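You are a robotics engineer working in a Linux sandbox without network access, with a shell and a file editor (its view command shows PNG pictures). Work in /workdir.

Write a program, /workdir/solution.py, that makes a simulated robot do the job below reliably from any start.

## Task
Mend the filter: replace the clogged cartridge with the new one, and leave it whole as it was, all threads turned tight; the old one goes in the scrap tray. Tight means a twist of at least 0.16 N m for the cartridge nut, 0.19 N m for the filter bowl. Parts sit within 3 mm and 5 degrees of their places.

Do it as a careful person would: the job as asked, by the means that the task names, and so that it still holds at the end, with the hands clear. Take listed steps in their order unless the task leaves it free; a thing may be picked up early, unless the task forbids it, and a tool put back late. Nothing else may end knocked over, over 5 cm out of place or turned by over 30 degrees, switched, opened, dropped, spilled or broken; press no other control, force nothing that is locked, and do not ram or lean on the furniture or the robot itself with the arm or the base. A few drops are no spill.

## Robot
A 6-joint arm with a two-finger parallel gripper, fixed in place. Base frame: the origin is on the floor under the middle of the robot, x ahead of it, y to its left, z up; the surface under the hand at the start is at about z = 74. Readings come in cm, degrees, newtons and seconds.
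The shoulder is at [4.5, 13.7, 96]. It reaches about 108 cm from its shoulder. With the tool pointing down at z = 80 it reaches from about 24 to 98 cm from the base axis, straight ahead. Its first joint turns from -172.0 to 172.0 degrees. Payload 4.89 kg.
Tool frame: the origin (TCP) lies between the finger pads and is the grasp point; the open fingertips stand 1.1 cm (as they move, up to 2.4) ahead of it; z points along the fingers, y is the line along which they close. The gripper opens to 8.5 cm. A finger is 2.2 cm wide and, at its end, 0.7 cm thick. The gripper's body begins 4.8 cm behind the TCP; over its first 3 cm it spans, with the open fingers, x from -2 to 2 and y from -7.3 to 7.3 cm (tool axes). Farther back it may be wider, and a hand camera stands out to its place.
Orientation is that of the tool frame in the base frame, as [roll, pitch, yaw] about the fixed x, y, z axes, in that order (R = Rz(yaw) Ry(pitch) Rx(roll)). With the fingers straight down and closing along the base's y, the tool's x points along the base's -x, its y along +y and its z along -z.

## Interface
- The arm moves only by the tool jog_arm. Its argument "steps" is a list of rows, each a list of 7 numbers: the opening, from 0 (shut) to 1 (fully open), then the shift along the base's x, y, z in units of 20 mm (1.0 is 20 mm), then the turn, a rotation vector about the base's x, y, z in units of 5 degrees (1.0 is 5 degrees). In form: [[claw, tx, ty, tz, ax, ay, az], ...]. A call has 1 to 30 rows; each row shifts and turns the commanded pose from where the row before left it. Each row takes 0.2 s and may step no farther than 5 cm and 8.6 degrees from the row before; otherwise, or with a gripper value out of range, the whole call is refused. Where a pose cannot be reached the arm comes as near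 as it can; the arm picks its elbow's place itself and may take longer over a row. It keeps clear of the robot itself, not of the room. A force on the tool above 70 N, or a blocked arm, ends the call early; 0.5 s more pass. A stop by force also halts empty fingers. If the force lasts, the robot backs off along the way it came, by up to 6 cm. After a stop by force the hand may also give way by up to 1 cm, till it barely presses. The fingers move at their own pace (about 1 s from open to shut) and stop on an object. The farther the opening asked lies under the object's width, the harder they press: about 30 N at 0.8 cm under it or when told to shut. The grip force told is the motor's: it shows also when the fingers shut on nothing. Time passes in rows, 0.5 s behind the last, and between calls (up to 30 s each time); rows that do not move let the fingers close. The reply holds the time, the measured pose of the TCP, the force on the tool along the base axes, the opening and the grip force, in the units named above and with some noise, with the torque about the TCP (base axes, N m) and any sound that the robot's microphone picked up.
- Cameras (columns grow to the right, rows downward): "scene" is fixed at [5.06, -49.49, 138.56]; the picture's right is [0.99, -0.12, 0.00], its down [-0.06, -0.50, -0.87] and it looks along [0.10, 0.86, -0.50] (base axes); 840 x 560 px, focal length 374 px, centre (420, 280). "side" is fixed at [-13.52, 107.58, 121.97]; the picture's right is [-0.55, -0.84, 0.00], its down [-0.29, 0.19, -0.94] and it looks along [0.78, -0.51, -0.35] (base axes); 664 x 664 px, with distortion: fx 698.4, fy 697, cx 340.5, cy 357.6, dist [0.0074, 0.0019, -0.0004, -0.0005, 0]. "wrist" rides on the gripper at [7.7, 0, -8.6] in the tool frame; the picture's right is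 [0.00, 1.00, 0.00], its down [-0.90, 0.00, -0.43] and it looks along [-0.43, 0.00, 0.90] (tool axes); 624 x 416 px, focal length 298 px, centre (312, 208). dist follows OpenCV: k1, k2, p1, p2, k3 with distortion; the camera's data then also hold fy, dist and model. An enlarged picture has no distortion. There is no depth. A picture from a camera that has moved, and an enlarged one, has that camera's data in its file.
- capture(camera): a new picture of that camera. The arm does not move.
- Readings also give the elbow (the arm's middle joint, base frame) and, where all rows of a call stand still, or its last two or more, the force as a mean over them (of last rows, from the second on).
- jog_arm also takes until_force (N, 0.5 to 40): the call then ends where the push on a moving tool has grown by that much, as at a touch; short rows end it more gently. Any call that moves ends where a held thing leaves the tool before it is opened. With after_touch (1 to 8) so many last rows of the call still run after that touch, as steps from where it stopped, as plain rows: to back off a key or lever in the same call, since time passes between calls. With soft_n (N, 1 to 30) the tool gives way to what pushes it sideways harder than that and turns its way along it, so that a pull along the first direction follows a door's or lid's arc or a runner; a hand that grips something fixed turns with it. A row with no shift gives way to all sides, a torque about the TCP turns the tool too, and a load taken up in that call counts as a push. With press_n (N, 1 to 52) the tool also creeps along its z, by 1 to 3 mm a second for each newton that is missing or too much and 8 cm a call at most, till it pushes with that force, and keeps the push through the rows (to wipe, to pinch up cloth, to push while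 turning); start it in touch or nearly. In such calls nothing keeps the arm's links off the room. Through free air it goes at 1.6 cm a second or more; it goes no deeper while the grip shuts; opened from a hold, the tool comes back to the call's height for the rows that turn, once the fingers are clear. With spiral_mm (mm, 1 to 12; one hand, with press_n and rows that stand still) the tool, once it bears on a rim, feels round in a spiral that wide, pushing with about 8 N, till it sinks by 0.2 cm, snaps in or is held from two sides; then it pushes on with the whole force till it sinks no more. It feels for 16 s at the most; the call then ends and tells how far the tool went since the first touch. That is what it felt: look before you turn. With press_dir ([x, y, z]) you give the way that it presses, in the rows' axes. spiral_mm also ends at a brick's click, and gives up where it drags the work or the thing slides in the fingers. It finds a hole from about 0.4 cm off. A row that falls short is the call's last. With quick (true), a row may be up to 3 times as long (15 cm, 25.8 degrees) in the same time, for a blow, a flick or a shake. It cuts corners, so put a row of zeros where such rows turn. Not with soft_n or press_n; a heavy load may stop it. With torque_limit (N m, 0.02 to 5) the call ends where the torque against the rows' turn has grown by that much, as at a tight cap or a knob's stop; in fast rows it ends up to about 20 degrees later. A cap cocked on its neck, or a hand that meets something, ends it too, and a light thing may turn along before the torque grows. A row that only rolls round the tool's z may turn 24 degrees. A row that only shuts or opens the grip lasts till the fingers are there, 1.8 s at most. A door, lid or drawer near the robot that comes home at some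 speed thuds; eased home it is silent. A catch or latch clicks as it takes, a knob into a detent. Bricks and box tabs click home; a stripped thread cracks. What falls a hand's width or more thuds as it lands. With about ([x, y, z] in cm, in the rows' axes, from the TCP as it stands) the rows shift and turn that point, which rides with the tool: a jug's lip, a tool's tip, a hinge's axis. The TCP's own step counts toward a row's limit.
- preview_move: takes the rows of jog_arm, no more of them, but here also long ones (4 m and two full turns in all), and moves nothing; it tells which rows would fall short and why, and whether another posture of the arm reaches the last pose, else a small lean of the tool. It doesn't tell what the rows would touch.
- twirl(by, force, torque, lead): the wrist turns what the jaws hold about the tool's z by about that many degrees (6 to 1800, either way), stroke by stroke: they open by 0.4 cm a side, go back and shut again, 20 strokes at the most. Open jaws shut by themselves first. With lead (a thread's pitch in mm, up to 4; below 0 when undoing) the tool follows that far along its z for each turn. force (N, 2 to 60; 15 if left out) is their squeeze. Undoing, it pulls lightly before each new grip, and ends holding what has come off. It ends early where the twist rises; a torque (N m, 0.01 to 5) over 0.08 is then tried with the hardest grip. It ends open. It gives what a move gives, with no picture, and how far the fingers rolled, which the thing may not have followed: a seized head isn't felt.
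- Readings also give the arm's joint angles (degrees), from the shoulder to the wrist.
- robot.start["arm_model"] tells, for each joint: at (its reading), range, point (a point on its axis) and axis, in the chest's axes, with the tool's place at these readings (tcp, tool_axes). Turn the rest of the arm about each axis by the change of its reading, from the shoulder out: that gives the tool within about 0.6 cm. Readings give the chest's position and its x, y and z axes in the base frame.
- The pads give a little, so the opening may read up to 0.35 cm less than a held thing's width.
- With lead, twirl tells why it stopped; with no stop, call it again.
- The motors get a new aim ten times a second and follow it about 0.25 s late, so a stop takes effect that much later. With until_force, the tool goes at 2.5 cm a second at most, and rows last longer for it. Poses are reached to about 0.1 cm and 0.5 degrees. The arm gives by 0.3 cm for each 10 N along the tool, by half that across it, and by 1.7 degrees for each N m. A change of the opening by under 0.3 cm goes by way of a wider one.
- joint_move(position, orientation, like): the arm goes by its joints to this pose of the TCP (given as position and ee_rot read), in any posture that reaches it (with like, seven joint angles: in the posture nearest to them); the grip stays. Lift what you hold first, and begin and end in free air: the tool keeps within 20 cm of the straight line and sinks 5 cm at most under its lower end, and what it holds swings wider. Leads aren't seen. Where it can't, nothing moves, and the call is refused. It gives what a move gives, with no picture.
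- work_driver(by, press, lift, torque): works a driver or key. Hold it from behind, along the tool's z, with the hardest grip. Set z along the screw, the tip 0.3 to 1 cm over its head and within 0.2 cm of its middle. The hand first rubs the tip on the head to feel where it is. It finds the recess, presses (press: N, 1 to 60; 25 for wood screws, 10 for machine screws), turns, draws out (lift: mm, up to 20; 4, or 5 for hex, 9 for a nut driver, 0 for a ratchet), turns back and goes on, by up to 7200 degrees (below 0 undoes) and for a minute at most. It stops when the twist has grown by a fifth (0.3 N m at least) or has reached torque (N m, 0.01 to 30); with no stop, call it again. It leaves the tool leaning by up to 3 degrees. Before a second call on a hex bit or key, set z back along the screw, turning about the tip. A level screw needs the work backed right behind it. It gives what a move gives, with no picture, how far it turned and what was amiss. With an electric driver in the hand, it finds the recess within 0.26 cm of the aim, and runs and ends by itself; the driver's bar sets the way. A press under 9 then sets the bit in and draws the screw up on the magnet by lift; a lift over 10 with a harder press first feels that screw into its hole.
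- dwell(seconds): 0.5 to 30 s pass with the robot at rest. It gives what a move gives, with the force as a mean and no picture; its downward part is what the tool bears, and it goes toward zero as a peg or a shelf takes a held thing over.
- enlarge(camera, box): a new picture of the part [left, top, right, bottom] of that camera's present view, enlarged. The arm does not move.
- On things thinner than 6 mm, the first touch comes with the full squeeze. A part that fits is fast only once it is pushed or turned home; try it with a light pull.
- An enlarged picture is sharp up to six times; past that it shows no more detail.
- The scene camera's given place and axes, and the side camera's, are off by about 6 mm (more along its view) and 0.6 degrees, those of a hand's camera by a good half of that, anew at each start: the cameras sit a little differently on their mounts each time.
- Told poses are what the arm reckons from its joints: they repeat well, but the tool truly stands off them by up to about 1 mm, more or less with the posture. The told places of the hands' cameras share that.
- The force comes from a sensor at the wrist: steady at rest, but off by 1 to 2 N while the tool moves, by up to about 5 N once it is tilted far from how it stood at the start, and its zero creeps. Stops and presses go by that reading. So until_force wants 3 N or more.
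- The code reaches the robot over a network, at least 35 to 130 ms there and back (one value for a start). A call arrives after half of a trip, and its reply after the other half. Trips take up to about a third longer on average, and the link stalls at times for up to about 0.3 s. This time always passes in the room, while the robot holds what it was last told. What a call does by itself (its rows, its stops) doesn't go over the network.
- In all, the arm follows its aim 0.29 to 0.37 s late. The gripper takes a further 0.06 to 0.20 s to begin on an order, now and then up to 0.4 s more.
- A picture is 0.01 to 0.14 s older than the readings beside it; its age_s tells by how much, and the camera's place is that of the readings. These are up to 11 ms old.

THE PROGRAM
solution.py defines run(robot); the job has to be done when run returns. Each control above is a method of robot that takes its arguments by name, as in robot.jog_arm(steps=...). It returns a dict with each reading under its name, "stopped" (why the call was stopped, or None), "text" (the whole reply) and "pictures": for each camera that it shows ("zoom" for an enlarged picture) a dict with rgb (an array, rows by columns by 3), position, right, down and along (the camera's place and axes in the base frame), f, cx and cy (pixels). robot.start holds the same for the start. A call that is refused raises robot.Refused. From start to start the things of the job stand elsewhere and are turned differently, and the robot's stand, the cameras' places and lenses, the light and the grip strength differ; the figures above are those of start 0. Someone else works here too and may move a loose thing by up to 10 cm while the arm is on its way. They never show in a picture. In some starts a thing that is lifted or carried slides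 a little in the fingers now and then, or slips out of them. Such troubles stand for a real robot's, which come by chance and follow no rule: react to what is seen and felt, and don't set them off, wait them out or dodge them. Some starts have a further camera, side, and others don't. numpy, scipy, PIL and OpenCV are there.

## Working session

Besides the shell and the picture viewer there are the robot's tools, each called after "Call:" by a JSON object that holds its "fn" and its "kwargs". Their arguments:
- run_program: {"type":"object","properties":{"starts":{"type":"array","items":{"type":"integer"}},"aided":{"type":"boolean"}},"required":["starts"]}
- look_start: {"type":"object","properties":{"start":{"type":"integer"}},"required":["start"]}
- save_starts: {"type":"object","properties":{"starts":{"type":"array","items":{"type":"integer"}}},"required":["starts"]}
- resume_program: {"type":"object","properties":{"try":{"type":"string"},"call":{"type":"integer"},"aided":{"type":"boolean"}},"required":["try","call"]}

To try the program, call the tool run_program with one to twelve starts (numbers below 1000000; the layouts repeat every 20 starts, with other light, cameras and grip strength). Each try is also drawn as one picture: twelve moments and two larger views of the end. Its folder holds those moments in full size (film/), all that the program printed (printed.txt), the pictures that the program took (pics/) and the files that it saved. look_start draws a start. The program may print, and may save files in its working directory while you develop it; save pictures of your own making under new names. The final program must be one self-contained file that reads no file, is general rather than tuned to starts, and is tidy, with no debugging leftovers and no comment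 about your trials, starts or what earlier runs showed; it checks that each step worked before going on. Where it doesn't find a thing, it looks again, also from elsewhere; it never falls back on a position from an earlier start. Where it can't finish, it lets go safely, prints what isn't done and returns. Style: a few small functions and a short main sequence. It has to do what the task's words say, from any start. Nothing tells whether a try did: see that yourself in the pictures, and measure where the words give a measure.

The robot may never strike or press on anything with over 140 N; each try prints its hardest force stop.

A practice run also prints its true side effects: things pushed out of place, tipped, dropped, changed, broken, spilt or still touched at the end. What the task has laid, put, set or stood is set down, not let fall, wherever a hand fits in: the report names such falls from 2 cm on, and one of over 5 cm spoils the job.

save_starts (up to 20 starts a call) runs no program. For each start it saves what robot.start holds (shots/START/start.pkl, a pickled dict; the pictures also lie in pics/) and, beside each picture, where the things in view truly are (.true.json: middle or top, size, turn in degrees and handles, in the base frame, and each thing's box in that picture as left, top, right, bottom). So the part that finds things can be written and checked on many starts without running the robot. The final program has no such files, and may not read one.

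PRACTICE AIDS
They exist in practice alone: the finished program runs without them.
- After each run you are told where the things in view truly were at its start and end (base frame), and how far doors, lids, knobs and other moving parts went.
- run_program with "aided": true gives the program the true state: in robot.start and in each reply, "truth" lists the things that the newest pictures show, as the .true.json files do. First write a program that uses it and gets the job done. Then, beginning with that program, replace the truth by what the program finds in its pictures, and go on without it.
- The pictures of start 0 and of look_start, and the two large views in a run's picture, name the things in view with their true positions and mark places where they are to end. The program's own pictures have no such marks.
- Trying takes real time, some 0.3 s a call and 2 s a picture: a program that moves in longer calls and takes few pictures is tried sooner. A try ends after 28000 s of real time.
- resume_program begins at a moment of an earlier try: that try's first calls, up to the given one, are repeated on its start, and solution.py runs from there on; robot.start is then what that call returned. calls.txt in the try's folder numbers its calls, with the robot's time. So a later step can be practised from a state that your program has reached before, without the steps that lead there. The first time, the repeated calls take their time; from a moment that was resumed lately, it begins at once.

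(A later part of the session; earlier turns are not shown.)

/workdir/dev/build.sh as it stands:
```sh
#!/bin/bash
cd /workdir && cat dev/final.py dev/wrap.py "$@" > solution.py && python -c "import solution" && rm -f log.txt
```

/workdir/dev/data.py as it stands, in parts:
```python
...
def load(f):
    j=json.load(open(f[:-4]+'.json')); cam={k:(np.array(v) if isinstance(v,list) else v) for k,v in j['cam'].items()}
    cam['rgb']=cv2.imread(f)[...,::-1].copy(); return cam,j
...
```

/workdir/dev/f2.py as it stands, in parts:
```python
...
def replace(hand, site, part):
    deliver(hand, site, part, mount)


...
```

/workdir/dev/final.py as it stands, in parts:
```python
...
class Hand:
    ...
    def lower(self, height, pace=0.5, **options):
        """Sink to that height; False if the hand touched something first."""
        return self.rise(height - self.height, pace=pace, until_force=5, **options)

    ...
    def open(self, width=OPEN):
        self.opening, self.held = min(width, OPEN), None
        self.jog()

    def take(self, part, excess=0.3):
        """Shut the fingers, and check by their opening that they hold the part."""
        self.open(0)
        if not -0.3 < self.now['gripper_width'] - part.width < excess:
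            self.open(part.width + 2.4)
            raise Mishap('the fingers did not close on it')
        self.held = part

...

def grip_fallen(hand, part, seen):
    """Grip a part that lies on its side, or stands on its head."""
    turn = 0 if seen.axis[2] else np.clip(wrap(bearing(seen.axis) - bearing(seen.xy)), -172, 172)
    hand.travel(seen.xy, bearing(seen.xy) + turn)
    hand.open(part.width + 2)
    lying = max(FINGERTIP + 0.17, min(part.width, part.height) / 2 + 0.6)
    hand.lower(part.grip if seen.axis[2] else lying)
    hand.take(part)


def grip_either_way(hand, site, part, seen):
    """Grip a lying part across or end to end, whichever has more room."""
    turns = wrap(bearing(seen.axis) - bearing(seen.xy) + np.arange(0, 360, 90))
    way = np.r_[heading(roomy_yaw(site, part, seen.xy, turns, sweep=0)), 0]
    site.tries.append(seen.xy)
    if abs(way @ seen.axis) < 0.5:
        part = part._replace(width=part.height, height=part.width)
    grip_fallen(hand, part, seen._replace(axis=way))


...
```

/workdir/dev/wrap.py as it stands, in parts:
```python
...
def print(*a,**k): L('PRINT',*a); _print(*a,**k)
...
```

```bash
cd /workdir && grep -h "^HOOK [wsb]" runs/034_*/log.txt; n=$(grep -n "HOOK laid" runs/034_start248/log.txt | head -1 | cut -d: -f1); sed -n "$((n-10)),$((n+330))p" runs/034_start248/log.txt | grep -v "travel<overlook\|search<\|cpu" | cut -c1-175 | head -60; ls runs/034_start248 | grep "see_below.*png"; python - <<'E'
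import glob,json,numpy as np
last=None
for f in sorted(glob.glob('runs/034_start248/v_*.json')):
    d=json.load(open(f)); t=d['truth'].get('scrap tray')
    if t:
        c=np.round(t['centre'],1).tolist(),np.round(d['truth']['clogged cartridge']['centre'],1).tolist()
        if c!=last: print(f.split('/')[-1],c); last=c
E
```

```text
HOOK wall [46.1185467  70.38089509] -42.0
HOOK wall [45.40824789 56.9870355 ] -41.99999999999999
HOOK wall [53.68601517 55.87061213] -42.0
HOOK between [61.66991575 42.07593347] -54.51255835554417
HOOK stand [49.62902856 60.3300537 ] -42.00000000000001
HOOK wall [61.2550118  55.57780486] -42.0
HOOK wall [53.1474067  63.32914036] -42.00000000000001
HOOK wall [46.76333751 55.102404  ] -41.99999999999999
HOOK wall [46.53404092 49.37735778] -42.0
HOOK wall2 [56.96097366 58.8779399 ] 48.000000000000014
HOOK wall [39.48419138 56.06150583] -42.0
HOOK wall [49.41311222 67.21539408] -41.99999999999999
166  travel t312.8 p[62.9, 34.62, 92.19] r[-179.8, -0.1, -160.4] F[-0.1, 0.4, -0.5] Tz-0.05 w3.36 g32
167  travel t315.6 p[45.01, 50.69, 92.15] r[-180.0, -0.1, 137.8] F[0.1, 0.4, -0.2] Tz-0.02 w3.36 g32
168   t318.0 p[44.98, 50.74, 92.18] r[180.0, 40.0, 138.2] F[-0.5, -2.1, -0.3] Tz0.19 w3.36 g32
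169  lower t324.8 p[44.99, 50.71, 84.63] r[180.0, 39.9, 138.2] F[-0.7, -1.9, -0.3] Tz0.18 w3.36 g32
170  lower t330.4 p[45.07, 50.74, 79.26] r[179.7, 40.0, 137.9] F[-1.1, -2.0, 1.6] Tz0.23 w3.36 g31 stopped in row 25: the force on the tool changed by as much as was asked; th
171  open t331.8 p[45.0, 50.69, 79.27] r[179.7, 40.1, 137.9] F[-0.85, -1.99, 0.18] Tz0.19 w4.16 g0
172   t333.4 p[44.98, 50.65, 89.22] r[179.7, 40.0, 137.9] F[-0.8, -2.2, -0.4] Tz0.2 w4.16 g0
173  travel t335.3 p[44.99, 50.7, 89.88] r[-179.9, 0.3, 138.0] F[-0.1, 0.0, -0.4] Tz-0.03 w4.16 g0
174  travel t336.3 p[45.1, 50.76, 89.9] r[-179.9, 0.3, 137.9] F[-0.3, -0.3, -0.3] Tz-0.02 w4.16 g0
175   t339.9 p[45.09, 50.76, 89.9] r[-179.9, 0.3, 137.9] F[-0.25, -0.34, -0.36] Tz-0.03 w4.16 g0
HOOK laid
177 cloggedc open<look<search t344.9 p[52.76, 55.51, 105.98] r[-179.9, 0.0, -133.5] F[0.16, -0.11, 0.09] Tz-0.02 w8.48 g0
215 cloggedc travel<pick_up<fetch t462.9 p[45.57, 49.84, 89.88] r[-180.0, -0.2, -103.0] F[-0.2, 0.7, 0.0] Tz0.0 w8.48 g0
216 cloggedc look<see_below<pick_up PIC
217 cloggedc travel<grip_fallen<grip_either_way t465.5 p[45.82, 49.76, 89.88] r[-179.8, 0.1, -135.5] F[-0.1, 0.3, 0.0] Tz0.0 w8.48 g0
218 cloggedc open<grip_fallen<grip_either_way t466.7 p[45.81, 49.76, 89.87] r[-179.8, 0.2, -135.5] F[-0.05, 0.27, -0.11] Tz0.01 w7.48 g0
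219 cloggedc lower<grip_fallen<grip_either_way t472.9 p[45.85, 49.73, 76.68] r[-179.8, 0.1, -135.5] F[-0.2, -0.2, 0.1] Tz0.01 w7.48 g0
220 cloggedc open<take<grip_fallen t475.2 p[45.86, 49.73, 76.7] r[-179.8, 0.2, -135.5] F[-0.22, 0.06, 0.07] Tz0.0 w5.84 g31
221 cloggedc open<take<grip_fallen t476.6 p[45.86, 49.73, 76.7] r[-179.8, 0.2, -135.5] F[-0.27, 0.07, -0.07] Tz0.02 w7.92 g0
PRINT clogged cartridge: the fingers did not close on it
224 cloggedc open<look<search t483.9 p[52.76, 55.64, 105.97] r[-179.8, 0.0, -44.1] F[0.1, 0.43, 0.2] Tz-0.01 w8.52 g0
262 cloggedc travel<pick_up<fetch t592.3 p[45.69, 49.27, 89.85] r[-179.7, 0.1, -78.5] F[-0.2, 0.0, 0.3] Tz0.0 w8.52 g0
263 cloggedc look<see_below<pick_up PIC
264 cloggedc travel<grip_fallen<grip_either_way t597.7 p[45.92, 49.59, 89.86] r[-179.8, 0.2, 134.3] F[-0.1, 0.3, 0.0] Tz0.0 w8.52 g0
265 cloggedc open<grip_fallen<grip_either_way t599.3 p[45.92, 49.59, 89.86] r[-179.9, 0.2, 134.3] F[0.17, 0.35, 0.03] Tz-0.01 w5.4 g0
266 cloggedc lower<grip_fallen<grip_either_way t604.6 p[45.96, 49.63, 79.55] r[-180.0, 0.1, 134.3] F[-0.3, 0.4, 0.0] Tz0.0 w5.44 g0 stopped in row 24: the force on the tool ch
267 cloggedc open<take<grip_fallen t606.5 p[45.92, 49.61, 79.75] r[-179.7, 0.1, 134.2] F[-0.18, 0.12, 4.53] Tz-0.02 w0.0 g26
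268 cloggedc open<take<grip_fallen t608.7 p[45.9, 49.59, 79.75] r[-179.7, 0.0, 134.3] F[-0.26, 0.68, 0.1] Tz-0.01 w5.8 g0
PRINT clogged cartridge: the fingers did not close on it
271 cloggedc open<look<search t615.0 p[52.81, 55.61, 105.96] r[180.0, 0.1, 135.8] F[-0.34, 0.69, -0.26] Tz-0.02 w8.48 g0
309 cloggedc travel<pick_up<fetch t722.5 p[45.73, 49.59, 89.88] r[179.9, -0.1, -78.4] F[-0.5, 0.4, 0.3] Tz0.01 w8.48 g0
310 cloggedc look<see_below<pick_up PIC
311 cloggedc travel<grip_fallen<grip_either_way t725.2 p[45.84, 49.62, 89.86] r[-180.0, 0.3, -45.8] F[-0.4, 0.3, 0.1] Tz0.0 w8.48 g0
312 cloggedc open<grip_fallen<grip_either_way t726.8 p[45.85, 49.61, 89.86] r[-180.0, 0.3, -45.8] F[-0.51, 0.32, 0.25] Tz0.01 w5.4 g0
313 cloggedc lower<grip_fallen<grip_either_way t732.1 p[45.76, 49.58, 79.5] r[-179.8, 0.3, -45.8] F[0.1, 0.0, 2.1] Tz-0.02 w5.4 g0 stopped in row 23: the force on the tool cha
314 cloggedc open<take<grip_fallen t733.9 p[45.87, 49.68, 79.9] r[-179.7, 0.1, -45.8] F[0.56, 1.54, 6.63] Tz0.02 w0.0 g22
315 cloggedc open<take<grip_fallen t736.2 p[45.86, 49.68, 79.91] r[-179.7, 0.1, -45.8] F[-0.4, 0.37, 0.51] Tz0.0 w5.8 g0
PRINT clogged cartridge: the fingers did not close on it
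318 cloggedc open<look<search t743.2 p[65.38, 39.99, 106.01] r[180.0, 0.3, -149.2] F[-0.71, 0.07, 0.26] Tz-0.01 w8.52 g0
348 cloggedc travel<pick_up<fetch t834.9 p[44.97, 48.45, 89.8] r[179.9, 0.1, -78.4] F[-0.5, 0.1, 0.4] Tz0.01 w8.52 g0
349 cloggedc look<see_below<pick_up PIC
350 cloggedc travel<grip_fallen<grip_either_way t842.1 p[44.69, 48.99, 89.84] r[-179.9, 0.1, 59.0] F[-0.3, 0.1, 0.4] Tz-0.01 w8.52 g0
351 cloggedc open<grip_fallen<grip_either_way t843.3 p[44.69, 48.99, 89.85] r[-179.9, 0.1, 59.0] F[-0.39, 0.34, 0.34] Tz-0.02 w7.52 g0
352 cloggedc lower<grip_fallen<grip_either_way t849.6 p[44.68, 49.0, 76.64] r[-179.9, 0.2, 59.0] F[-0.2, 0.0, 0.6] Tz0.0 w7.52 g0
353 cloggedc open<take<grip_fallen t851.7 p[44.68, 49.0, 76.65] r[-179.9, 0.2, 59.0] F[-0.06, 0.21, 0.76] Tz0.0 w5.88 g31
354 cloggedc open<take<grip_fallen t853.1 p[44.67, 49.0, 76.62] r[-179.9, 0.2, 59.0] F[-0.11, 0.29, 0.63] Tz0.0 w7.88 g0
PRINT clogged cartridge: the fingers did not close on it
357 cloggedc open<look<search t862.0 p[39.0, 40.98, 106.03] r[-179.9, 0.1, -134.4] F[-0.02, 0.18, 0.2] Tz0.0 w8.48 g0
395 cloggedc travel<pick_up<fetch t975.6 p[44.65, 48.41, 89.85] r[-179.8, -0.1, -79.0] F[-0.4, 0.0, 0.4] Tz0.01 w8.48 g0
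396 cloggedc look<see_below<pick_up PIC
397 cloggedc travel<grip_fallen<grip_either_way t978.4 p[44.9, 49.12, 89.94] r[179.8, 0.2, -121.3] F[-0.9, 0.0, -0.1] Tz-0.02 w8.48 g0
398 cloggedc open<grip_fallen<grip_either_way t979.8 p[44.89, 49.12, 89.93] r[-179.8, -0.1, -121.3] F[-0.7, 0.13, -0.03] Tz0.0 w7.48 g0
399 cloggedc lower<grip_fallen<grip_either_way t986.0 p[44.92, 49.13, 76.46] r[-179.8, -0.1, -121.3] F[0.0, 0.1, 0.4] Tz0.01 w7.48 g0
400 cloggedc open<take<grip_fallen t988.3 p[44.92, 49.13, 76.46] r[180.0, 0.1, -121.3] F[-0.21, 0.01, 0.49] Tz0.01 w5.84 g31
401 cloggedc open<take<grip_fallen t989.7 p[44.92, 49.13, 76.46] r[180.0, 0.1, -121.3] F[-0.29, 0.06, 0.31] Tz0.01 w7.92 g0
PRINT clogged cartridge: the fingers did not close on it
404 cloggedc open<look<search t996.6 p[36.52, 67.37, 106.0] r[179.9, 0.2, -119.8] F[-0.32, -0.1, 0.34] Tz-0.02 w8.52 g0
v_216_see_below_cloggedc.png
v_263_see_below_cloggedc.png
v_310_see_below_cloggedc.png
v_349_see_below_cloggedc.png
v_396_see_below_cloggedc.png
v_443_see_below_cloggedc.png
v_492_see_below_cloggedc.png
v_003_find_block_.json ([52.3, 55.2, 75.7], [62.9, 34.7, 80.1])
v_178_search_cloggedc.json ([52.4, 55.2, 75.7], [45.5, 49.8, 75.7])
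v_225_search_cloggedc.json ([52.4, 55.2, 75.7], [45.7, 49.6, 75.6])
v_272_search_cloggedc.json ([52.1, 54.9, 75.7], [45.5, 49.4, 75.6])
v_319_search_cloggedc.json ([51.0, 53.8, 75.7], [44.6, 48.5, 75.6])
v_358_search_cloggedc.json ([51.0, 53.8, 75.7], [44.4, 48.6, 75.6])
v_405_search_cloggedc.json ([51.0, 53.8, 75.7], [44.5, 48.6, 75.6])
v_452_search_cloggedc.json ([51.0, 53.8, 75.7], [44.4, 48.7, 75.6])
v_499_scrap_cloggedc.json ([55.3, 48.4, 91.1], [50.9, 54.1, 91.1])
v_501_search_cloggedc.json ([63.1, 56.7, 104.9], [58.7, 62.4, 104.9])
v_503_search_cloggedc.json ([55.8, 26.3, 105.0], [48.9, 24.1, 104.9])
v_505_search_cloggedc.json ([17.5, 44.3, 104.9], [21.4, 50.4, 104.9])
v_507_search_cloggedc.json ([55.3, 48.5, 104.9], [50.9, 54.2, 104.9])
v_509_search_cloggedc.json ([57.1, 58.3, 105.0], [51.4, 53.9, 105.0])
v_511_search_cloggedc.json ([45.4, 50.2, 105.0], [51.2, 54.6, 105.0])
v_513_search_cloggedc.json ([65.9, 32.3, 104.9], [63.1, 39.0, 104.9])
v_515_search_cloggedc.json ([41.5, 33.8, 104.9], [37.2, 39.6, 104.9])
v_517_search_cloggedc.json ([40.8, 61.1, 104.8], [35.1, 65.5, 104.8])
v_519_search_cloggedc.json ([57.6, 27.2, 104.8], [50.7, 25.1, 104.9])
v_521_search_cloggedc.json ([18.6, 46.2, 104.9], [22.5, 52.2, 104.9])
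v_523_search_cloggedc.json ([56.8, 49.7, 104.8], [52.5, 55.5, 104.8])
v_525_search_cloggedc.json ([58.6, 59.7, 105.0], [52.8, 55.3, 105.0])
v_527_search_cloggedc.json ([46.9, 51.6, 105.0], [52.6, 56.0, 105.0])
v_529_search_cloggedc.json ([67.7, 33.3, 104.8], [65.0, 40.0, 104.8])
v_531_search_cloggedc.json ([42.9, 35.2, 105.0], [38.6, 41.0, 105.0])
v_533_search_cloggedc.json ([42.0, 62.8, 104.9], [36.3, 67.2, 104.9])
v_535_search_cloggedc.json ([63.2, 56.5, 104.9], [58.9, 62.3, 105.0])
v_537_search_cloggedc.json ([18.4, 46.2, 105.0], [22.4, 52.3, 105.0])
v_539_search_cloggedc.json ([56.8, 49.7, 104.8], [52.4, 55.5, 104.8])
v_541_search_cloggedc.json ([58.6, 59.6, 104.9], [52.8, 55.3, 104.9])
v_543_search_cloggedc.json ([46.9, 51.7, 105.0], [52.7, 56.0, 105.0])
v_545_search_cloggedc.json ([67.7, 33.3, 104.9], [65.0, 40.0, 104.9])
v_547_search_cloggedc.json ([42.9, 35.2, 104.8], [38.6, 41.0, 104.9])
v_549_search_cloggedc.json ([42.0, 62.7, 104.8], [36.3, 67.2, 104.8])
v_551_search_cloggedc.json ([63.2, 56.4, 105.0], [58.9, 62.2, 105.0])
v_553_search_cloggedc.json ([57.7, 27.1, 105.0], [50.8, 25.0, 105.0])
v_555_search_cloggedc.json ([56.8, 49.7, 104.8], [52.5, 55.4, 104.8])
v_557_search_cloggedc.json ([58.7, 59.5, 105.0], [52.9, 55.2, 105.0])
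v_559_search_cloggedc.json ([47.0, 51.6, 105.0], [52.8, 55.9, 105.0])
v_561_search_cloggedc.json ([67.7, 33.3, 104.9], [65.0, 40.0, 104.9])
v_563_search_cloggedc.json ([43.0, 35.2, 104.9], [38.8, 41.0, 104.8])
v_565_search_cloggedc.json ([41.9, 62.7, 105.0], [36.2, 67.2, 104.9])
v_567_search_cloggedc.json ([63.2, 56.5, 104.9], [58.9, 62.3, 104.9])
v_569_search_cloggedc.json ([57.6, 27.0, 105.0], [50.7, 25.0, 104.9])
v_571_search_cloggedc.json ([18.5, 46.2, 105.0], [22.5, 52.2, 105.0])
v_573_search_cloggedc.json ([58.6, 59.5, 105.0], [52.7, 55.2, 104.9])
v_575_search_cloggedc.json ([46.8, 51.6, 105.0], [52.6, 55.9, 105.0])
v_577_search_cloggedc.json ([67.7, 33.3, 104.8], [65.1, 40.0, 104.8])
v_579_search_cloggedc.json ([43.0, 35.2, 105.0], [38.7, 41.0, 105.0])
v_581_search_cloggedc.json ([41.9, 62.6, 104.8], [36.3, 67.1, 104.8])
v_583_search_cloggedc.json ([63.1, 56.5, 104.9], [58.8, 62.3, 104.9])
v_585_search_cloggedc.json ([57.6, 27.0, 105.0], [50.6, 25.0, 105.0])
v_587_search_cloggedc.json ([18.3, 46.1, 105.0], [22.3, 52.2, 105.0])
v_589_search_cloggedc.json ([56.7, 49.7, 104.8], [52.4, 55.5, 104.8])
v_591_search_cloggedc.json ([46.8, 51.6, 104.9], [52.6, 55.9, 104.9])
v_593_search_cloggedc.json ([67.7, 33.3, 105.0], [65.0, 40.1, 105.0])
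v_595_search_cloggedc.json ([42.9, 35.1, 104.8], [38.6, 40.9, 104.8])
v_597_search_cloggedc.json ([41.9, 62.7, 104.9], [36.3, 67.2, 104.9])
v_599_search_cloggedc.json ([63.2, 56.4, 104.9], [58.9, 62.2, 104.9])
v_601_search_cloggedc.json ([57.7, 26.9, 104.9], [50.7, 24.9, 104.9])
v_603_search_cloggedc.json ([18.5, 46.3, 105.0], [22.5, 52.3, 105.0])
v_605_search_cloggedc.json ([56.8, 49.6, 104.8], [52.6, 55.4, 104.8])
v_607_search_cloggedc.json ([58.6, 59.6, 104.9], [52.8, 55.4, 105.0])
v_609_search_cloggedc.json ([67.6, 33.2, 104.9], [65.0, 40.0, 104.9])
v_611_search_cloggedc.json ([42.9, 35.3, 105.0], [38.7, 41.1, 105.0])
v_613_search_cloggedc.json ([41.8, 62.6, 104.9], [36.2, 67.1, 104.9])
v_615_search_cloggedc.json ([63.2, 56.5, 104.9], [59.0, 62.3, 104.9])
v_617_search_cloggedc.json ([57.5, 27.0, 104.8], [50.6, 25.0, 104.9])
v_619_search_cloggedc.json ([18.5, 46.2, 104.9], [22.6, 52.2, 104.9])
v_621_search_cloggedc.json ([56.7, 49.7, 104.8], [52.5, 55.6, 104.8])
v_623_search_cloggedc.json ([58.6, 59.6, 104.9], [52.8, 55.4, 104.9])
v_625_search_cloggedc.json ([46.8, 51.8, 105.0], [52.6, 56.0, 105.0])
v_627_search_cloggedc.json ([42.9, 35.1, 104.8], [38.7, 41.0, 104.8])
v_629_search_cloggedc.json ([41.8, 62.6, 104.9], [36.2, 67.2, 104.9])
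v_631_search_cloggedc.json ([63.2, 56.5, 104.9], [59.0, 62.3, 104.9])
v_633_search_cloggedc.json ([57.6, 27.0, 104.9], [50.7, 25.0, 104.9])
v_635_search_cloggedc.json ([18.3, 46.2, 104.9], [22.4, 52.2, 104.9])
v_637_search_cloggedc.json ([56.7, 49.6, 104.9], [52.4, 55.5, 104.9])
v_639_search_cloggedc.json ([58.6, 59.5, 104.9], [52.8, 55.3, 104.9])
v_641_search_cloggedc.json ([46.8, 51.7, 104.9], [52.6, 55.9, 104.9])
v_643_search_cloggedc.json ([67.5, 33.2, 104.9], [65.0, 40.0, 105.0])
```

```bash
cd /workdir && grep -h "open<take<grip_fallen" runs/034_*/log.txt | awk '{print $(NF-1),$NF}' | tr '\n' ';'; echo; for r in runs/034_start24[0-3] runs/034_start24[5-9]; do echo $r $(sed -n '/HOOK laid/,$p' $r/log.txt | grep -m12 "find_part" | awk '{print $3}' | tr -d '[' | tr '\n' ' '); done; python dev/crop.py m.png 4 9 034_start248:178 034_start248:216 034_start248:349 034_start248:492 034_start242:180 034_start247:180 034_start249:180 034_start250:180 2>&1 | tail -3; cat dev/crop.py | head -30
```

```text
w5.47 g41;w5.52 g43;w5.47 g39;w5.56 g42;w5.53 g41;w5.6 g39;w5.57 g40;w5.63 g40;w5.52 g36;w5.84 g31;w7.92 g0;w0.0 g26;w5.8 g0;w0.0 g22;w5.8 g0;w5.88 g31;w7.88 g0;w5.84 g31;w7.92 g0;w6.12 g32;w7.92 g0;w3.56 g32;w5.52 g38;w5.65 g44;w5.6 g35;
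runs/034_start240 0.46, 0.48, 0.39, 0.65, 0.51, 0.46, 0.42, 0.64, 0.64,
runs/034_start241 0.58, 0.49, 0.58, 0.62, 0.5, 0.5, 0.53, 0.69, 0.64,
runs/034_start242 0.36, 0.44, 0.41, 0.42, 0.4, 0.34, 0.45, 0.5, 0.27, 0.35, 0.42, 0.44,
runs/034_start243 0.31, 0.52, 0.43, 0.27, 0.19, 0.32, 0.26, 0.23, 0.38, 0.29, 0.51, 0.39,
runs/034_start245 0.45, 0.45, 0.48, 0.58, 0.48, 0.46, 0.44, 0.59, 0.44, 0.46, 0.45, 0.44,
runs/034_start246 0.46, 0.44, 0.51, 0.67, 0.5, 0.48, 0.46, 0.67, 0.62,
runs/034_start247 0.34, 0.37, 0.49, 0.37, 0.45, 0.35, 0.11, 0.3, 0.12, 0.32, 0.39, 0.5,
runs/034_start248 0.43, 0.38, 0.43, 0.47, 0.53, 0.36, 0.43, 0.13, 0.32, 0.49, 0.42, 0.45,
runs/034_start249 0.45, 0.43, 0.41, 0.57, 0.45, 0.6, 0.48, 0.44, 0.43, 0.6, 0.47, 0.53,
    run,n=a.split(':'); f=glob.glob(f'/workdir/runs/{run}/v_{int(n):03d}_*.png')[0]
                          ~~~~~~~~~~~~~~~~~~~~~~~~~~~~~~~~~~~~~~~~~~~~~~~~~~~~~~^^^
IndexError: list index out of range
"""crop.py out ncols radius_cm run:call ...  crop round the true place of the part named in the file"""
import sys,glob,json,cv2,numpy as np
ims=[]
for a in sys.argv[4:]:
    run,n=a.split(':'); f=glob.glob(f'/workdir/runs/{run}/v_{int(n):03d}_*.png')[0]
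    im=cv2.imread(f); j=json.load(open(f[:-3]+'json')); c=j['cam']; part=f[:-4].split('_')[-1]
    t=[t for k,t in j['truth'].items() if k.replace('cartridge','c').replace(' ','')==part]
    p=np.array(t[0]['centre']) if t else np.r_[j['position'][:2],76]
    l=(p-c['position'])@np.array([c['right'],c['down'],c['along']]).T
    px=np.array([c['cx'],c['cy']])+c['f']*l[:2]/l[2]
    r=int(c['f']*float(sys.argv[3])/l[2])
    o=cv2.resize(cv2.getRectSubPix(im,(2*r,2*r),tuple(map(float,px))),(300,300),interpolation=cv2.INTER_CUBIC)
    cv2.putText(o,a[9:],(4,16),0,0.55,(0,0,255),2); ims.append(o)
n=int(sys.argv[2])
while len(ims)%n: ims.append(ims[0]*0)
cv2.imwrite(sys.argv[1],np.vstack([np.hstack(ims[i:i+n]) for i in range(0,len(ims),n)]))
```

```bash
cd /workdir && python dev/crop.py m.png 4 9 034_start248:178 034_start248:216 034_start248:349 034_start248:492; sed -n '/^492 /,/^499 /p' runs/034_start248/log.txt | cut -c1-170
```

```text
492 cloggedc look<see_below<pick_up PIC
   = find_part [0.72, [44.98, 49.47], [-0.71, 0.71, 0.0]] cpu0.6
493 cloggedc travel<grip_fallen<grip_either_way t1260.3 p[45.05, 49.44, 89.94] r[179.8, -0.1, -45.2] F[-0.2, 0.9, 0.2] Tz0.0 w8.52 g0
494 cloggedc open<grip_fallen<grip_either_way t1261.7 p[45.01, 49.52, 89.83] r[179.8, -0.1, -45.2] F[-0.45, 0.77, 0.11] Tz0.0 w5.4 g0
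495 cloggedc lower<grip_fallen<grip_either_way t1268.0 p[44.97, 49.53, 76.69] r[179.8, -0.1, -45.2] F[-0.2, 0.0, 0.7] Tz0.01 w5.4 g0
496 cloggedc open<take<grip_fallen t1273.8 p[44.98, 49.54, 76.73] r[-179.8, -0.1, -45.3] F[0.04, 0.09, 1.39] Tz0.03 w3.56 g32
497 cloggedc travel<scrap t1276.8 p[44.97, 49.51, 92.1] r[179.7, 0.0, -45.2] F[-0.7, 0.3, -1.6] Tz-0.02 w3.56 g31
498 cloggedc travel<scrap t1280.0 p[51.26, 54.17, 92.24] r[179.4, -0.2, -133.7] F[-0.4, 0.2, -1.0] Tz-0.01 w3.56 g32
499 cloggedc look<scrap PIC
```

View /workdir/m.png

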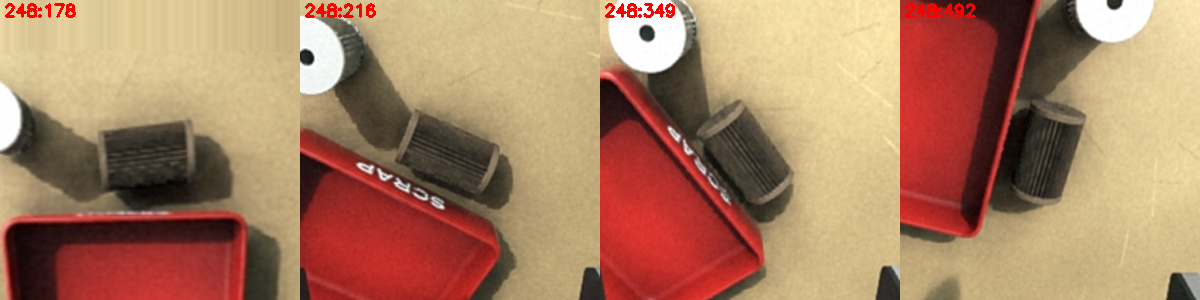

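```bash
cd /workdir && python - <<'E'
p='dev/final.py'
s=open(p).read()
def rep(a,b):
    global s
    assert s.count(a)==1,(s.count(a),a)
    s=s.replace(a,b)
rep("""def grip_fallen(hand, part, seen):
""","""def grip_fallen(hand, part, seen, excess=0.3):
""")
rep("""    hand.lower(part.grip if seen.axis[2] else lying)
    hand.take(part)
""","""    hand.lower(part.grip if seen.axis[2] else lying)
    hand.take(part, excess)
""")
rep("""    if abs(way @ seen.axis) < 0.5:
        part = part._replace(width=part.height, height=part.width)
    grip_fallen(hand, part, seen._replace(axis=way))
""","""    if abs(way @ seen.axis) > 0.5:
        return grip_fallen(hand, part, seen._replace(axis=way), excess=0.1)  # no tray wall with it
    endways = part._replace(width=part.height, height=part.width)
    grip_fallen(hand, endways, seen._replace(axis=way), excess=0.8)  # it may sit askew
""")
rep('''        """Shut the fingers, and check by their opening that they hold the part."""
''','''        """Shut the fingers, and check that their opening is the part's width, or up to excess more."""
''')
open(p,'w').write(s)
E
dev/build.sh dev/oldput.py
```

```text
(no output)
```

Call:
{"fn": "run_program", "kwargs": {"starts": [248,253,254,255,256,257,258,259,260,261,262,264], "aided": true}}

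```text
start 248: the program ran to its end; ended at 491 s after 229 calls; force stops 0; side effects: none; picture: runs/035_start248/film.png
truly, at the start (base frame, cm): new cartridge middle [50.4, 42.6, 76.7], turned 165.0 degrees; cartridge nut middle [62.9, 34.7, 83.8], turned -45.0 degrees; filter bowl middle [62.9, 34.7, 81.8], turned -45.0 degrees; clogged cartridge middle [62.9, 34.7, 80.1], turned -45.0 degrees; scrap top [52.3, 55.2, 74.4], turned -42.0 degrees
truly, at the end (base frame, cm): new cartridge middle [50.4, 42.6, 76.7], turned 165.0 degrees; cartridge nut middle [43.4, 33.4, 74.9], turned -106.0 degrees; filter bowl middle [53.3, 25.1, 78.4], turned 0.0 degrees; clogged cartridge middle [52.6, 55.3, 76.0], turned -136.0 degrees; scrap top [52.4, 55.3, 74.4], turned -42.0 degrees; scrap tray middle [52.4, 55.3, 75.7], turned -42.0 degrees

start 253: the program ran to its end; ended at 496 s after 237 calls; force stops 0; side effects: none; picture: runs/035_start253/film.png
truly, at the start (base frame, cm): new cartridge middle [62.2, 56.2, 76.7], turned -36.0 degrees; cartridge nut middle [55.9, 48.8, 83.8], turned -45.0 degrees; filter bowl middle [55.9, 48.8, 81.8], turned -45.0 degrees; clogged cartridge middle [55.9, 48.8, 80.1], turned -45.0 degrees; scrap top [45.3, 69.3, 74.4], turned -42.0 degrees
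truly, at the end (base frame, cm): new cartridge middle [62.2, 56.2, 76.7], turned -36.0 degrees; cartridge nut middle [37.9, 51.7, 74.9], turned -105.0 degrees; filter bowl middle [45.7, 39.7, 78.4], turned 1.0 degrees; clogged cartridge middle [45.7, 69.7, 76.1], turned 56.0 degrees; scrap top [45.3, 69.3, 74.4], turned -42.0 degrees; scrap tray middle [45.3, 69.3, 75.7], turned -42.0 degrees

start 254: the program ran to its end; ended at 475 s after 230 calls; force stops 0; side effects: none; picture: runs/035_start254/film.png
truly, at the start (base frame, cm): new cartridge middle [82.9, 26.2, 76.7], turned -5.0 degrees; cartridge nut middle [70.0, 41.7, 83.8], turned -45.0 degrees; filter bowl middle [70.0, 41.7, 81.8], turned -45.0 degrees; clogged cartridge middle [70.0, 41.7, 80.1], turned -45.0 degrees; scrap top [59.4, 62.2, 74.4], turned -42.0 degrees
truly, at the end (base frame, cm): new cartridge middle [82.9, 26.2, 76.7], turned -5.0 degrees; cartridge nut middle [53.1, 43.6, 74.9], turned -107.0 degrees; filter bowl middle [61.0, 31.3, 78.4], turned 0.0 degrees; clogged cartridge middle [60.0, 62.7, 76.0], turned -134.0 degrees; scrap top [59.8, 62.7, 74.4], turned -43.0 degrees; scrap tray middle [59.8, 62.7, 75.7], turned -43.0 degrees; leaflet middle [72.9, 78.1, 87.3], turned -36.0 degrees

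start 255: the program ran to its end; ended at 431 s after 212 calls; force stops 0; side effects: none; picture: runs/035_start255/film.png
truly, at the start (base frame, cm): new cartridge middle [66.0, 26.4, 76.7], turned 81.0 degrees; cartridge nut middle [55.9, 48.8, 83.8], turned -45.0 degrees; filter bowl middle [55.9, 48.8, 81.8], turned -45.0 degrees; clogged cartridge middle [55.9, 48.8, 80.1], turned -45.0 degrees; scrap top [45.3, 69.3, 74.4], turned -42.0 degrees
truly, at the end (base frame, cm): new cartridge middle [66.0, 26.4, 76.7], turned 81.0 degrees; cartridge nut middle [55.7, 31.5, 74.9], turned -128.0 degrees; filter bowl middle [45.3, 39.9, 78.4], turned 2.0 degrees; clogged cartridge middle [45.8, 70.1, 76.0], turned -124.0 degrees; scrap top [45.6, 69.7, 74.4], turned -43.0 degrees; scrap tray middle [45.6, 69.7, 75.7], turned -43.0 degrees

start 256: the program ran to its end; ended at 484 s after 233 calls; force stops 0; side effects: none; picture: runs/035_start256/film.png
truly, at the start (base frame, cm): new cartridge middle [55.9, 30.1, 76.7], turned -74.0 degrees; cartridge nut middle [55.9, 41.7, 83.8], turned -45.0 degrees; filter bowl middle [55.9, 41.7, 81.8], turned -45.0 degrees; clogged cartridge middle [55.9, 41.7, 80.1], turned -45.0 degrees; scrap top [45.3, 62.2, 74.4], turned -42.0 degrees
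truly, at the end (base frame, cm): new cartridge middle [55.9, 30.1, 76.7], turned -74.0 degrees; cartridge nut middle [38.3, 46.0, 74.9], turned -105.0 degrees; filter bowl middle [44.7, 33.8, 78.4], turned 3.0 degrees; clogged cartridge middle [46.0, 62.9, 76.1], turned 53.0 degrees; scrap top [45.3, 62.2, 74.4], turned -42.0 degrees; scrap tray middle [45.3, 62.2, 75.7], turned -42.0 degrees

start 257: the program ran to its end; ended at 385 s after 203 calls; force stops 0; side effects: none; picture: runs/035_start257/film.png
truly, at the start (base frame, cm): new cartridge middle [53.9, 35.6, 76.7], turned 38.0 degrees; cartridge nut middle [66.5, 45.3, 83.8], turned -45.0 degrees; filter bowl middle [66.5, 45.3, 81.8], turned -45.0 degrees; clogged cartridge middle [66.5, 45.3, 80.1], turned -45.0 degrees; scrap top [55.9, 65.8, 74.4], turned -42.0 degrees
truly, at the end (base frame, cm): new cartridge middle [53.9, 35.6, 76.7], turned 38.0 degrees; cartridge nut middle [64.5, 27.7, 74.9], turned -128.0 degrees; filter bowl middle [49.7, 48.1, 78.4], turned 16.0 degrees; clogged cartridge middle [55.8, 66.5, 77.1], turned -55.0 degrees; scrap top [55.6, 66.2, 74.4], turned -41.0 degrees; scrap tray middle [55.6, 66.2, 75.7], turned -41.0 degrees

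start 258: the program ran to its end; ended at 459 s after 230 calls; force stops 0; side effects: none; picture: runs/035_start258/film.png
truly, at the start (base frame, cm): new cartridge middle [71.1, 23.9, 76.7], turned -98.0 degrees; cartridge nut middle [59.4, 45.3, 83.8], turned -45.0 degrees; filter bowl middle [59.4, 45.3, 81.8], turned -45.0 degrees; clogged cartridge middle [59.4, 45.3, 80.1], turned -45.0 degrees; scrap top [48.8, 65.8, 74.4], turned -42.0 degrees; scrap tray middle [48.8, 65.8, 75.7], turned -42.0 degrees
truly, at the end (base frame, cm): new cartridge middle [71.1, 23.9, 76.7], turned -98.0 degrees; cartridge nut middle [42.3, 48.8, 74.9], turned -104.0 degrees; filter bowl middle [48.8, 36.7, 78.4], turned 3.0 degrees; clogged cartridge middle [49.1, 66.2, 76.0], turned -128.0 degrees; scrap top [49.0, 66.0, 74.4], turned -43.0 degrees; scrap tray middle [49.0, 66.0, 75.7], turned -43.0 degrees

start 259: the program ran to its end; ended at 463 s after 228 calls; force stops 0; side effects: none; picture: runs/035_start259/film.png
truly, at the start (base frame, cm): new cartridge middle [73.1, 40.5, 76.7], turned 40.0 degrees; cartridge nut middle [66.4, 52.4, 83.8], turned -45.0 degrees; filter bowl middle [66.4, 52.4, 81.8], turned -45.0 degrees; clogged cartridge middle [66.4, 52.4, 80.1], turned -45.0 degrees; scrap top [55.8, 72.9, 74.4], turned -42.0 degrees
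truly, at the end (base frame, cm): new cartridge middle [73.1, 40.5, 76.7], turned 40.0 degrees; cartridge nut middle [49.8, 53.7, 74.9], turned -109.0 degrees; filter bowl middle [58.5, 41.4, 78.4], turned -1.0 degrees; clogged cartridge middle [55.6, 73.6, 76.0], turned -125.0 degrees; scrap top [55.5, 73.2, 74.4], turned -43.0 degrees; scrap tray middle [55.5, 73.2, 75.7], turned -43.0 degrees

start 260: the program ran to its end; ended at 440 s after 223 calls; force stops 0; side effects: none; picture: runs/035_start260/film.png
truly, at the start (base frame, cm): new cartridge middle [59.7, 44.3, 76.7], turned 164.0 degrees; cartridge nut middle [62.9, 55.9, 83.8], turned -45.0 degrees; filter bowl middle [62.9, 55.9, 81.8], turned -45.0 degrees; clogged cartridge middle [62.9, 55.9, 80.1], turned -45.0 degrees; scrap top [52.3, 76.4, 74.4], turned -42.0 degrees
truly, at the end (base frame, cm): new cartridge middle [59.7, 44.3, 76.7], turned 164.0 degrees; cartridge nut middle [65.7, 33.7, 74.9], turned -137.0 degrees; filter bowl middle [48.8, 50.2, 78.4], turned 5.0 degrees; clogged cartridge middle [52.5, 76.7, 76.0], turned -124.0 degrees; scrap top [52.4, 76.4, 74.4], turned -42.0 degrees; scrap tray middle [52.4, 76.4, 75.7], turned -42.0 degrees

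start 261: the program ran to its end; ended at 1337 s after 578 calls; force stops 0; side effects: none; picture: runs/035_start261/film.png
truly, at the start (base frame, cm): new cartridge middle [79.4, 37.8, 76.7], turned 1.0 degrees; cartridge nut middle [62.9, 41.7, 83.8], turned -45.0 degrees; filter bowl middle [62.9, 41.7, 81.8], turned -45.0 degrees; clogged cartridge middle [62.9, 41.7, 80.1], turned -45.0 degrees; scrap top [52.3, 62.2, 74.4], turned -42.0 degrees
truly, at the end (base frame, cm): new cartridge middle [79.4, 37.8, 76.7], turned 1.0 degrees; cartridge nut middle [46.2, 45.3, 74.9], turned -108.0 degrees; filter bowl middle [52.5, 32.7, 78.4], turned 3.0 degrees; clogged cartridge middle [53.8, 63.0, 77.1], turned -179.0 degrees; scrap top [53.4, 62.8, 74.4], turned -40.0 degrees; scrap tray middle [53.4, 62.8, 75.7], turned -40.0 degrees
clogged cartridge: the fingers did not pass it
clogged cartridge: it is not where it was seen
clogged cartridge: the fingers did not pass it
clogged cartridge: it is not where it was seen
clogged cartridge: it is not where it was seen
clogged cartridge: it is not where it was seen
clogged cartridge: it is not where it was seen
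clogged cartridge: it is not where it was seen
clogged cartridge: it is not where it was seen
clogged cartridge: cannot see the clogged cartridge
clogged cartridge: the fingers did not pass it
clogged cartridge: it is not where it was seen

start 262: the program ran to its end; ended at 481 s after 229 calls; force stops 0; side effects: none; picture: runs/035_start262/film.png
truly, at the start (base frame, cm): new cartridge middle [89.3, 33.8, 76.7], turned 28.0 degrees; cartridge nut middle [70.0, 41.7, 83.8], turned -45.0 degrees; filter bowl middle [70.0, 41.7, 81.8], turned -45.0 degrees; clogged cartridge middle [70.0, 41.7, 80.1], turned -45.0 degrees; scrap top [59.4, 62.2, 74.4], turned -42.0 degrees
truly, at the end (base frame, cm): new cartridge middle [89.3, 33.8, 76.7], turned 28.0 degrees; cartridge nut middle [53.3, 43.4, 74.9], turned -110.0 degrees; filter bowl middle [60.5, 32.1, 78.4], turned 0.0 degrees; clogged cartridge middle [59.7, 62.5, 76.0], turned 46.0 degrees; scrap top [59.4, 62.2, 74.4], turned -42.0 degrees; scrap tray middle [59.4, 62.2, 75.7], turned -42.0 degrees

start 264: the program ran to its end; ended at 547 s after 253 calls; force stops 0; side effects: none; picture: runs/035_start264/film.png
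truly, at the start (base frame, cm): new cartridge middle [84.3, 40.1, 76.7], turned 127.0 degrees; cartridge nut middle [66.5, 45.3, 83.8], turned -45.0 degrees; filter bowl middle [66.5, 45.3, 81.8], turned -45.0 degrees; clogged cartridge middle [66.5, 45.3, 80.1], turned -45.0 degrees; scrap top [55.9, 65.8, 74.4], turned -42.0 degrees
truly, at the end (base frame, cm): new cartridge middle [84.3, 40.1, 76.7], turned 127.0 degrees; cartridge nut middle [50.3, 48.0, 74.9], turned -121.0 degrees; filter bowl middle [55.9, 36.3, 78.4], turned 1.0 degrees; clogged cartridge middle [56.1, 66.7, 76.0], turned -40.0 degrees; scrap top [56.0, 65.5, 74.4], turned -46.0 degrees; scrap tray middle [56.0, 65.5, 75.7], turned -46.0 degrees
clogged cartridge: it slipped out of the fingers
clogged cartridge: the fingers did not close on it
```

```bash
cd /workdir && grep "^HOOK [wsb]" runs/035_start261/log.txt; sed -n '/HOOK laid/,$p' runs/035_start261/log.txt | grep -A1 "see_below\|PRINT\|lower<\|take<" | grep -v "travel<overlook\|^--" | cut -c1-150 | head -50; sed -n '/HOOK laid/,$p' runs/035_start261/log.txt | grep -m24 "find_part" | cut -c15-70 | paste - - ; L=$(ls runs/035_start261 | grep "see_below.*png" | head -8 | sed 's/v_\([0-9]*\)_.*/035_start261:\1/'); python dev/crop.py m.png 4 9 $L
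```

```text
HOOK stand [48.14170519 55.04562808] -42.00000000000001
189 cloggedc look<see_below<pick_up PIC
   = find_part [0.73, [48.23, 55.26], [0.0, 0.0, 1.0]] cpu0.6
190 cloggedc lower<pick_up<fetch t365.9 p[48.04, 55.38, 82.55] r[-179.9, 0.0, -76.2] F[1.4, -0.6, 0.4] Tz0.0 w8.48 g0
191 cloggedc look<see_below<pick_up PIC
   = find_part [0.93, [48.21, 55.37], [0.0, 0.0, 1.0]] cpu0.3
194 cloggedc lower<grip_crosswise<pick_up t370.9 p[48.24, 55.37, 79.41] r[-179.8, 0.0, -76.2] F[0.6, -0.3, 0.0] Tz0.01 w5.81 g1 stopped in row 8: the 
PRINT clogged cartridge: the fingers did not pass it
212 cloggedc look<see_below<pick_up PIC
   = find_part [0.65, [48.29, 55.2], [0.0, 0.0, 1.0]] cpu0.5
213 cloggedc lower<pick_up<fetch t423.2 p[47.89, 55.34, 82.56] r[-179.9, 0.0, -126.5] F[0.1, -0.2, 0.1] Tz0.01 w8.48 g0
214 cloggedc look<see_below<pick_up PIC
   = find_part [0.2, [46.91, 58.78], [-0.26, 0.97, 0.0]] cpu0.4
PRINT clogged cartridge: it is not where it was seen
227 cloggedc look<see_below<pick_up PIC
   = find_part [0.76, [48.25, 55.26], [0.0, 0.0, 1.0]] cpu0.5
228 cloggedc lower<pick_up<fetch t458.9 p[47.84, 55.35, 82.41] r[-179.9, 0.0, -51.5] F[0.1, -0.3, 0.3] Tz0.01 w8.48 g0
229 cloggedc look<see_below<pick_up PIC
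   = find_part [0.61, [48.12, 55.29], [0.0, 0.0, 1.0]] cpu0.4
232 cloggedc lower<grip_crosswise<pick_up t464.1 p[48.05, 55.31, 79.4] r[-179.7, -0.1, -51.4] F[-0.3, -0.8, 2.1] Tz0.0 w5.81 g0 stopped in row 8: the 
PRINT clogged cartridge: the fingers did not pass it
274 cloggedc look<see_below<pick_up PIC
   = find_part [0.74, [48.25, 55.13], [0.0, 0.0, 1.0]] cpu0.5
PRINT clogged cartridge: it is not where it was seen
310 cloggedc look<see_below<pick_up PIC
   = find_part [0.67, [48.07, 55.22], [0.0, 0.0, 1.0]] cpu0.5
311 cloggedc lower<pick_up<fetch t665.1 p[48.26, 55.18, 82.5] r[179.9, 0.1, -27.6] F[0.7, -0.8, 1.2] Tz0.02 w8.48 g0
312 cloggedc look<see_below<pick_up PIC
   = find_part [0.23, [47.93, 55.25], [0.0, 0.0, 1.0]] cpu0.3
PRINT clogged cartridge: it is not where it was seen
353 cloggedc look<see_below<pick_up PIC
   = find_part [0, None, None] cpu0.2
PRINT clogged cartridge: it is not where it was seen
389 cloggedc look<see_below<pick_up PIC
   = find_part [0.67, [48.13, 55.27], [0.0, 0.0, 1.0]] cpu0.5
390 cloggedc lower<pick_up<fetch t873.5 p[48.05, 55.37, 82.54] r[180.0, 0.2, -28.2] F[0.4, -0.7, 0.2] Tz0.0 w8.48 g0
391 cloggedc look<see_below<pick_up PIC
   = find_part [0.21, [47.97, 55.18], [0.0, 0.0, 1.0]] cpu0.4
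PRINT clogged cartridge: it is not where it was seen
432 cloggedc look<see_below<pick_up PIC
   = find_part [0, None, None] cpu0.2
PRINT clogged cartridge: it is not where it was seen
452 cloggedc look<see_below<pick_up PIC
   = find_part [0.49, [48.39, 55.12], [0.0, 0.0, 1.0]] cpu0.5
453 cloggedc lower<pick_up<fetch t1043.0 p[48.19, 55.13, 82.51] r[-180.0, -0.1, -153.9] F[1.3, -0.1, 1.8] Tz0.03 w8.48 g0
454 cloggedc look<see_below<pick_up PIC
   = find_part [0.38, [47.13, 57.62], [-0.5, 0.87, 0.0]] cpu0.4
PRINT clogged cartridge: it is not where it was seen
PRINT clogged cartridge: cannot see the clogged cartridge
501 cloggedc look<see_below<pick_up PIC
   = find_part [0.76, [48.06, 55.29], [0.0, 0.0, 1.0]] cpu0.6
 [0.38, [48.27, 55.15], [0.0, 0.0, 1.0]] cpu1.0	 [0.62, [48.28, 55.16], [0.0, 0.0, 1.0]] cpu1.7
 [0.35, [48.12, 55.06], [0.0, 0.0, 1.0]] cpu1.0	 [0.57, [48.16, 55.16], [0.0, 0.0, 1.0]] cpu1.1
 [0.47, [48.03, 55.17], [0.0, 0.0, 1.0]] cpu1.9	 [0.69, [48.0, 55.38], [0.0, 0.0, 1.0]] cpu0.9
 [0.73, [48.23, 55.26], [0.0, 0.0, 1.0]] cpu0.6	 [0.93, [48.21, 55.37], [0.0, 0.0, 1.0]] cpu0.3
 [0.54, [48.29, 55.21], [0.0, 0.0, 1.0]] cpu1.9	 [0.45, [48.08, 55.15], [0.0, 0.0, 1.0]] cpu3.1
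 [0.65, [47.95, 55.33], [0.0, 0.0, 1.0]] cpu1.0	 [0.56, [48.26, 55.23], [0.0, 0.0, 1.0]] cpu1.1
 [0.47, [47.99, 55.08], [0.0, 0.0, 1.0]] cpu2.0	 [0.73, [47.93, 55.32], [0.0, 0.0, 1.0]] cpu1.0
 [0.65, [48.29, 55.2], [0.0, 0.0, 1.0]] cpu0.5	 [0.2, [46.91, 58.78], [-0.26, 0.97, 0.0]] cpu0.4
 [0.46, [48.09, 55.23], [0.0, 0.0, 1.0]] cpu1.7	 [0.66, [47.86, 55.33], [0.0, 0.0, 1.0]] cpu0.9
 [0.49, [48.03, 55.03], [0.0, 0.0, 1.0]] cpu1.8	 [0.63, [47.92, 55.35], [0.0, 0.0, 1.0]] cpu0.9
 [0.76, [48.25, 55.26], [0.0, 0.0, 1.0]] cpu0.5	 [0.61, [48.12, 55.29], [0.0, 0.0, 1.0]] cpu0.4
 [0.25, [47.25, 57.28], [0.0, 0.0, 1.0]] cpu0.8	 [0.34, [57.35, 32.19], [0.0, 1.0, 0.0]] cpu2.0
```

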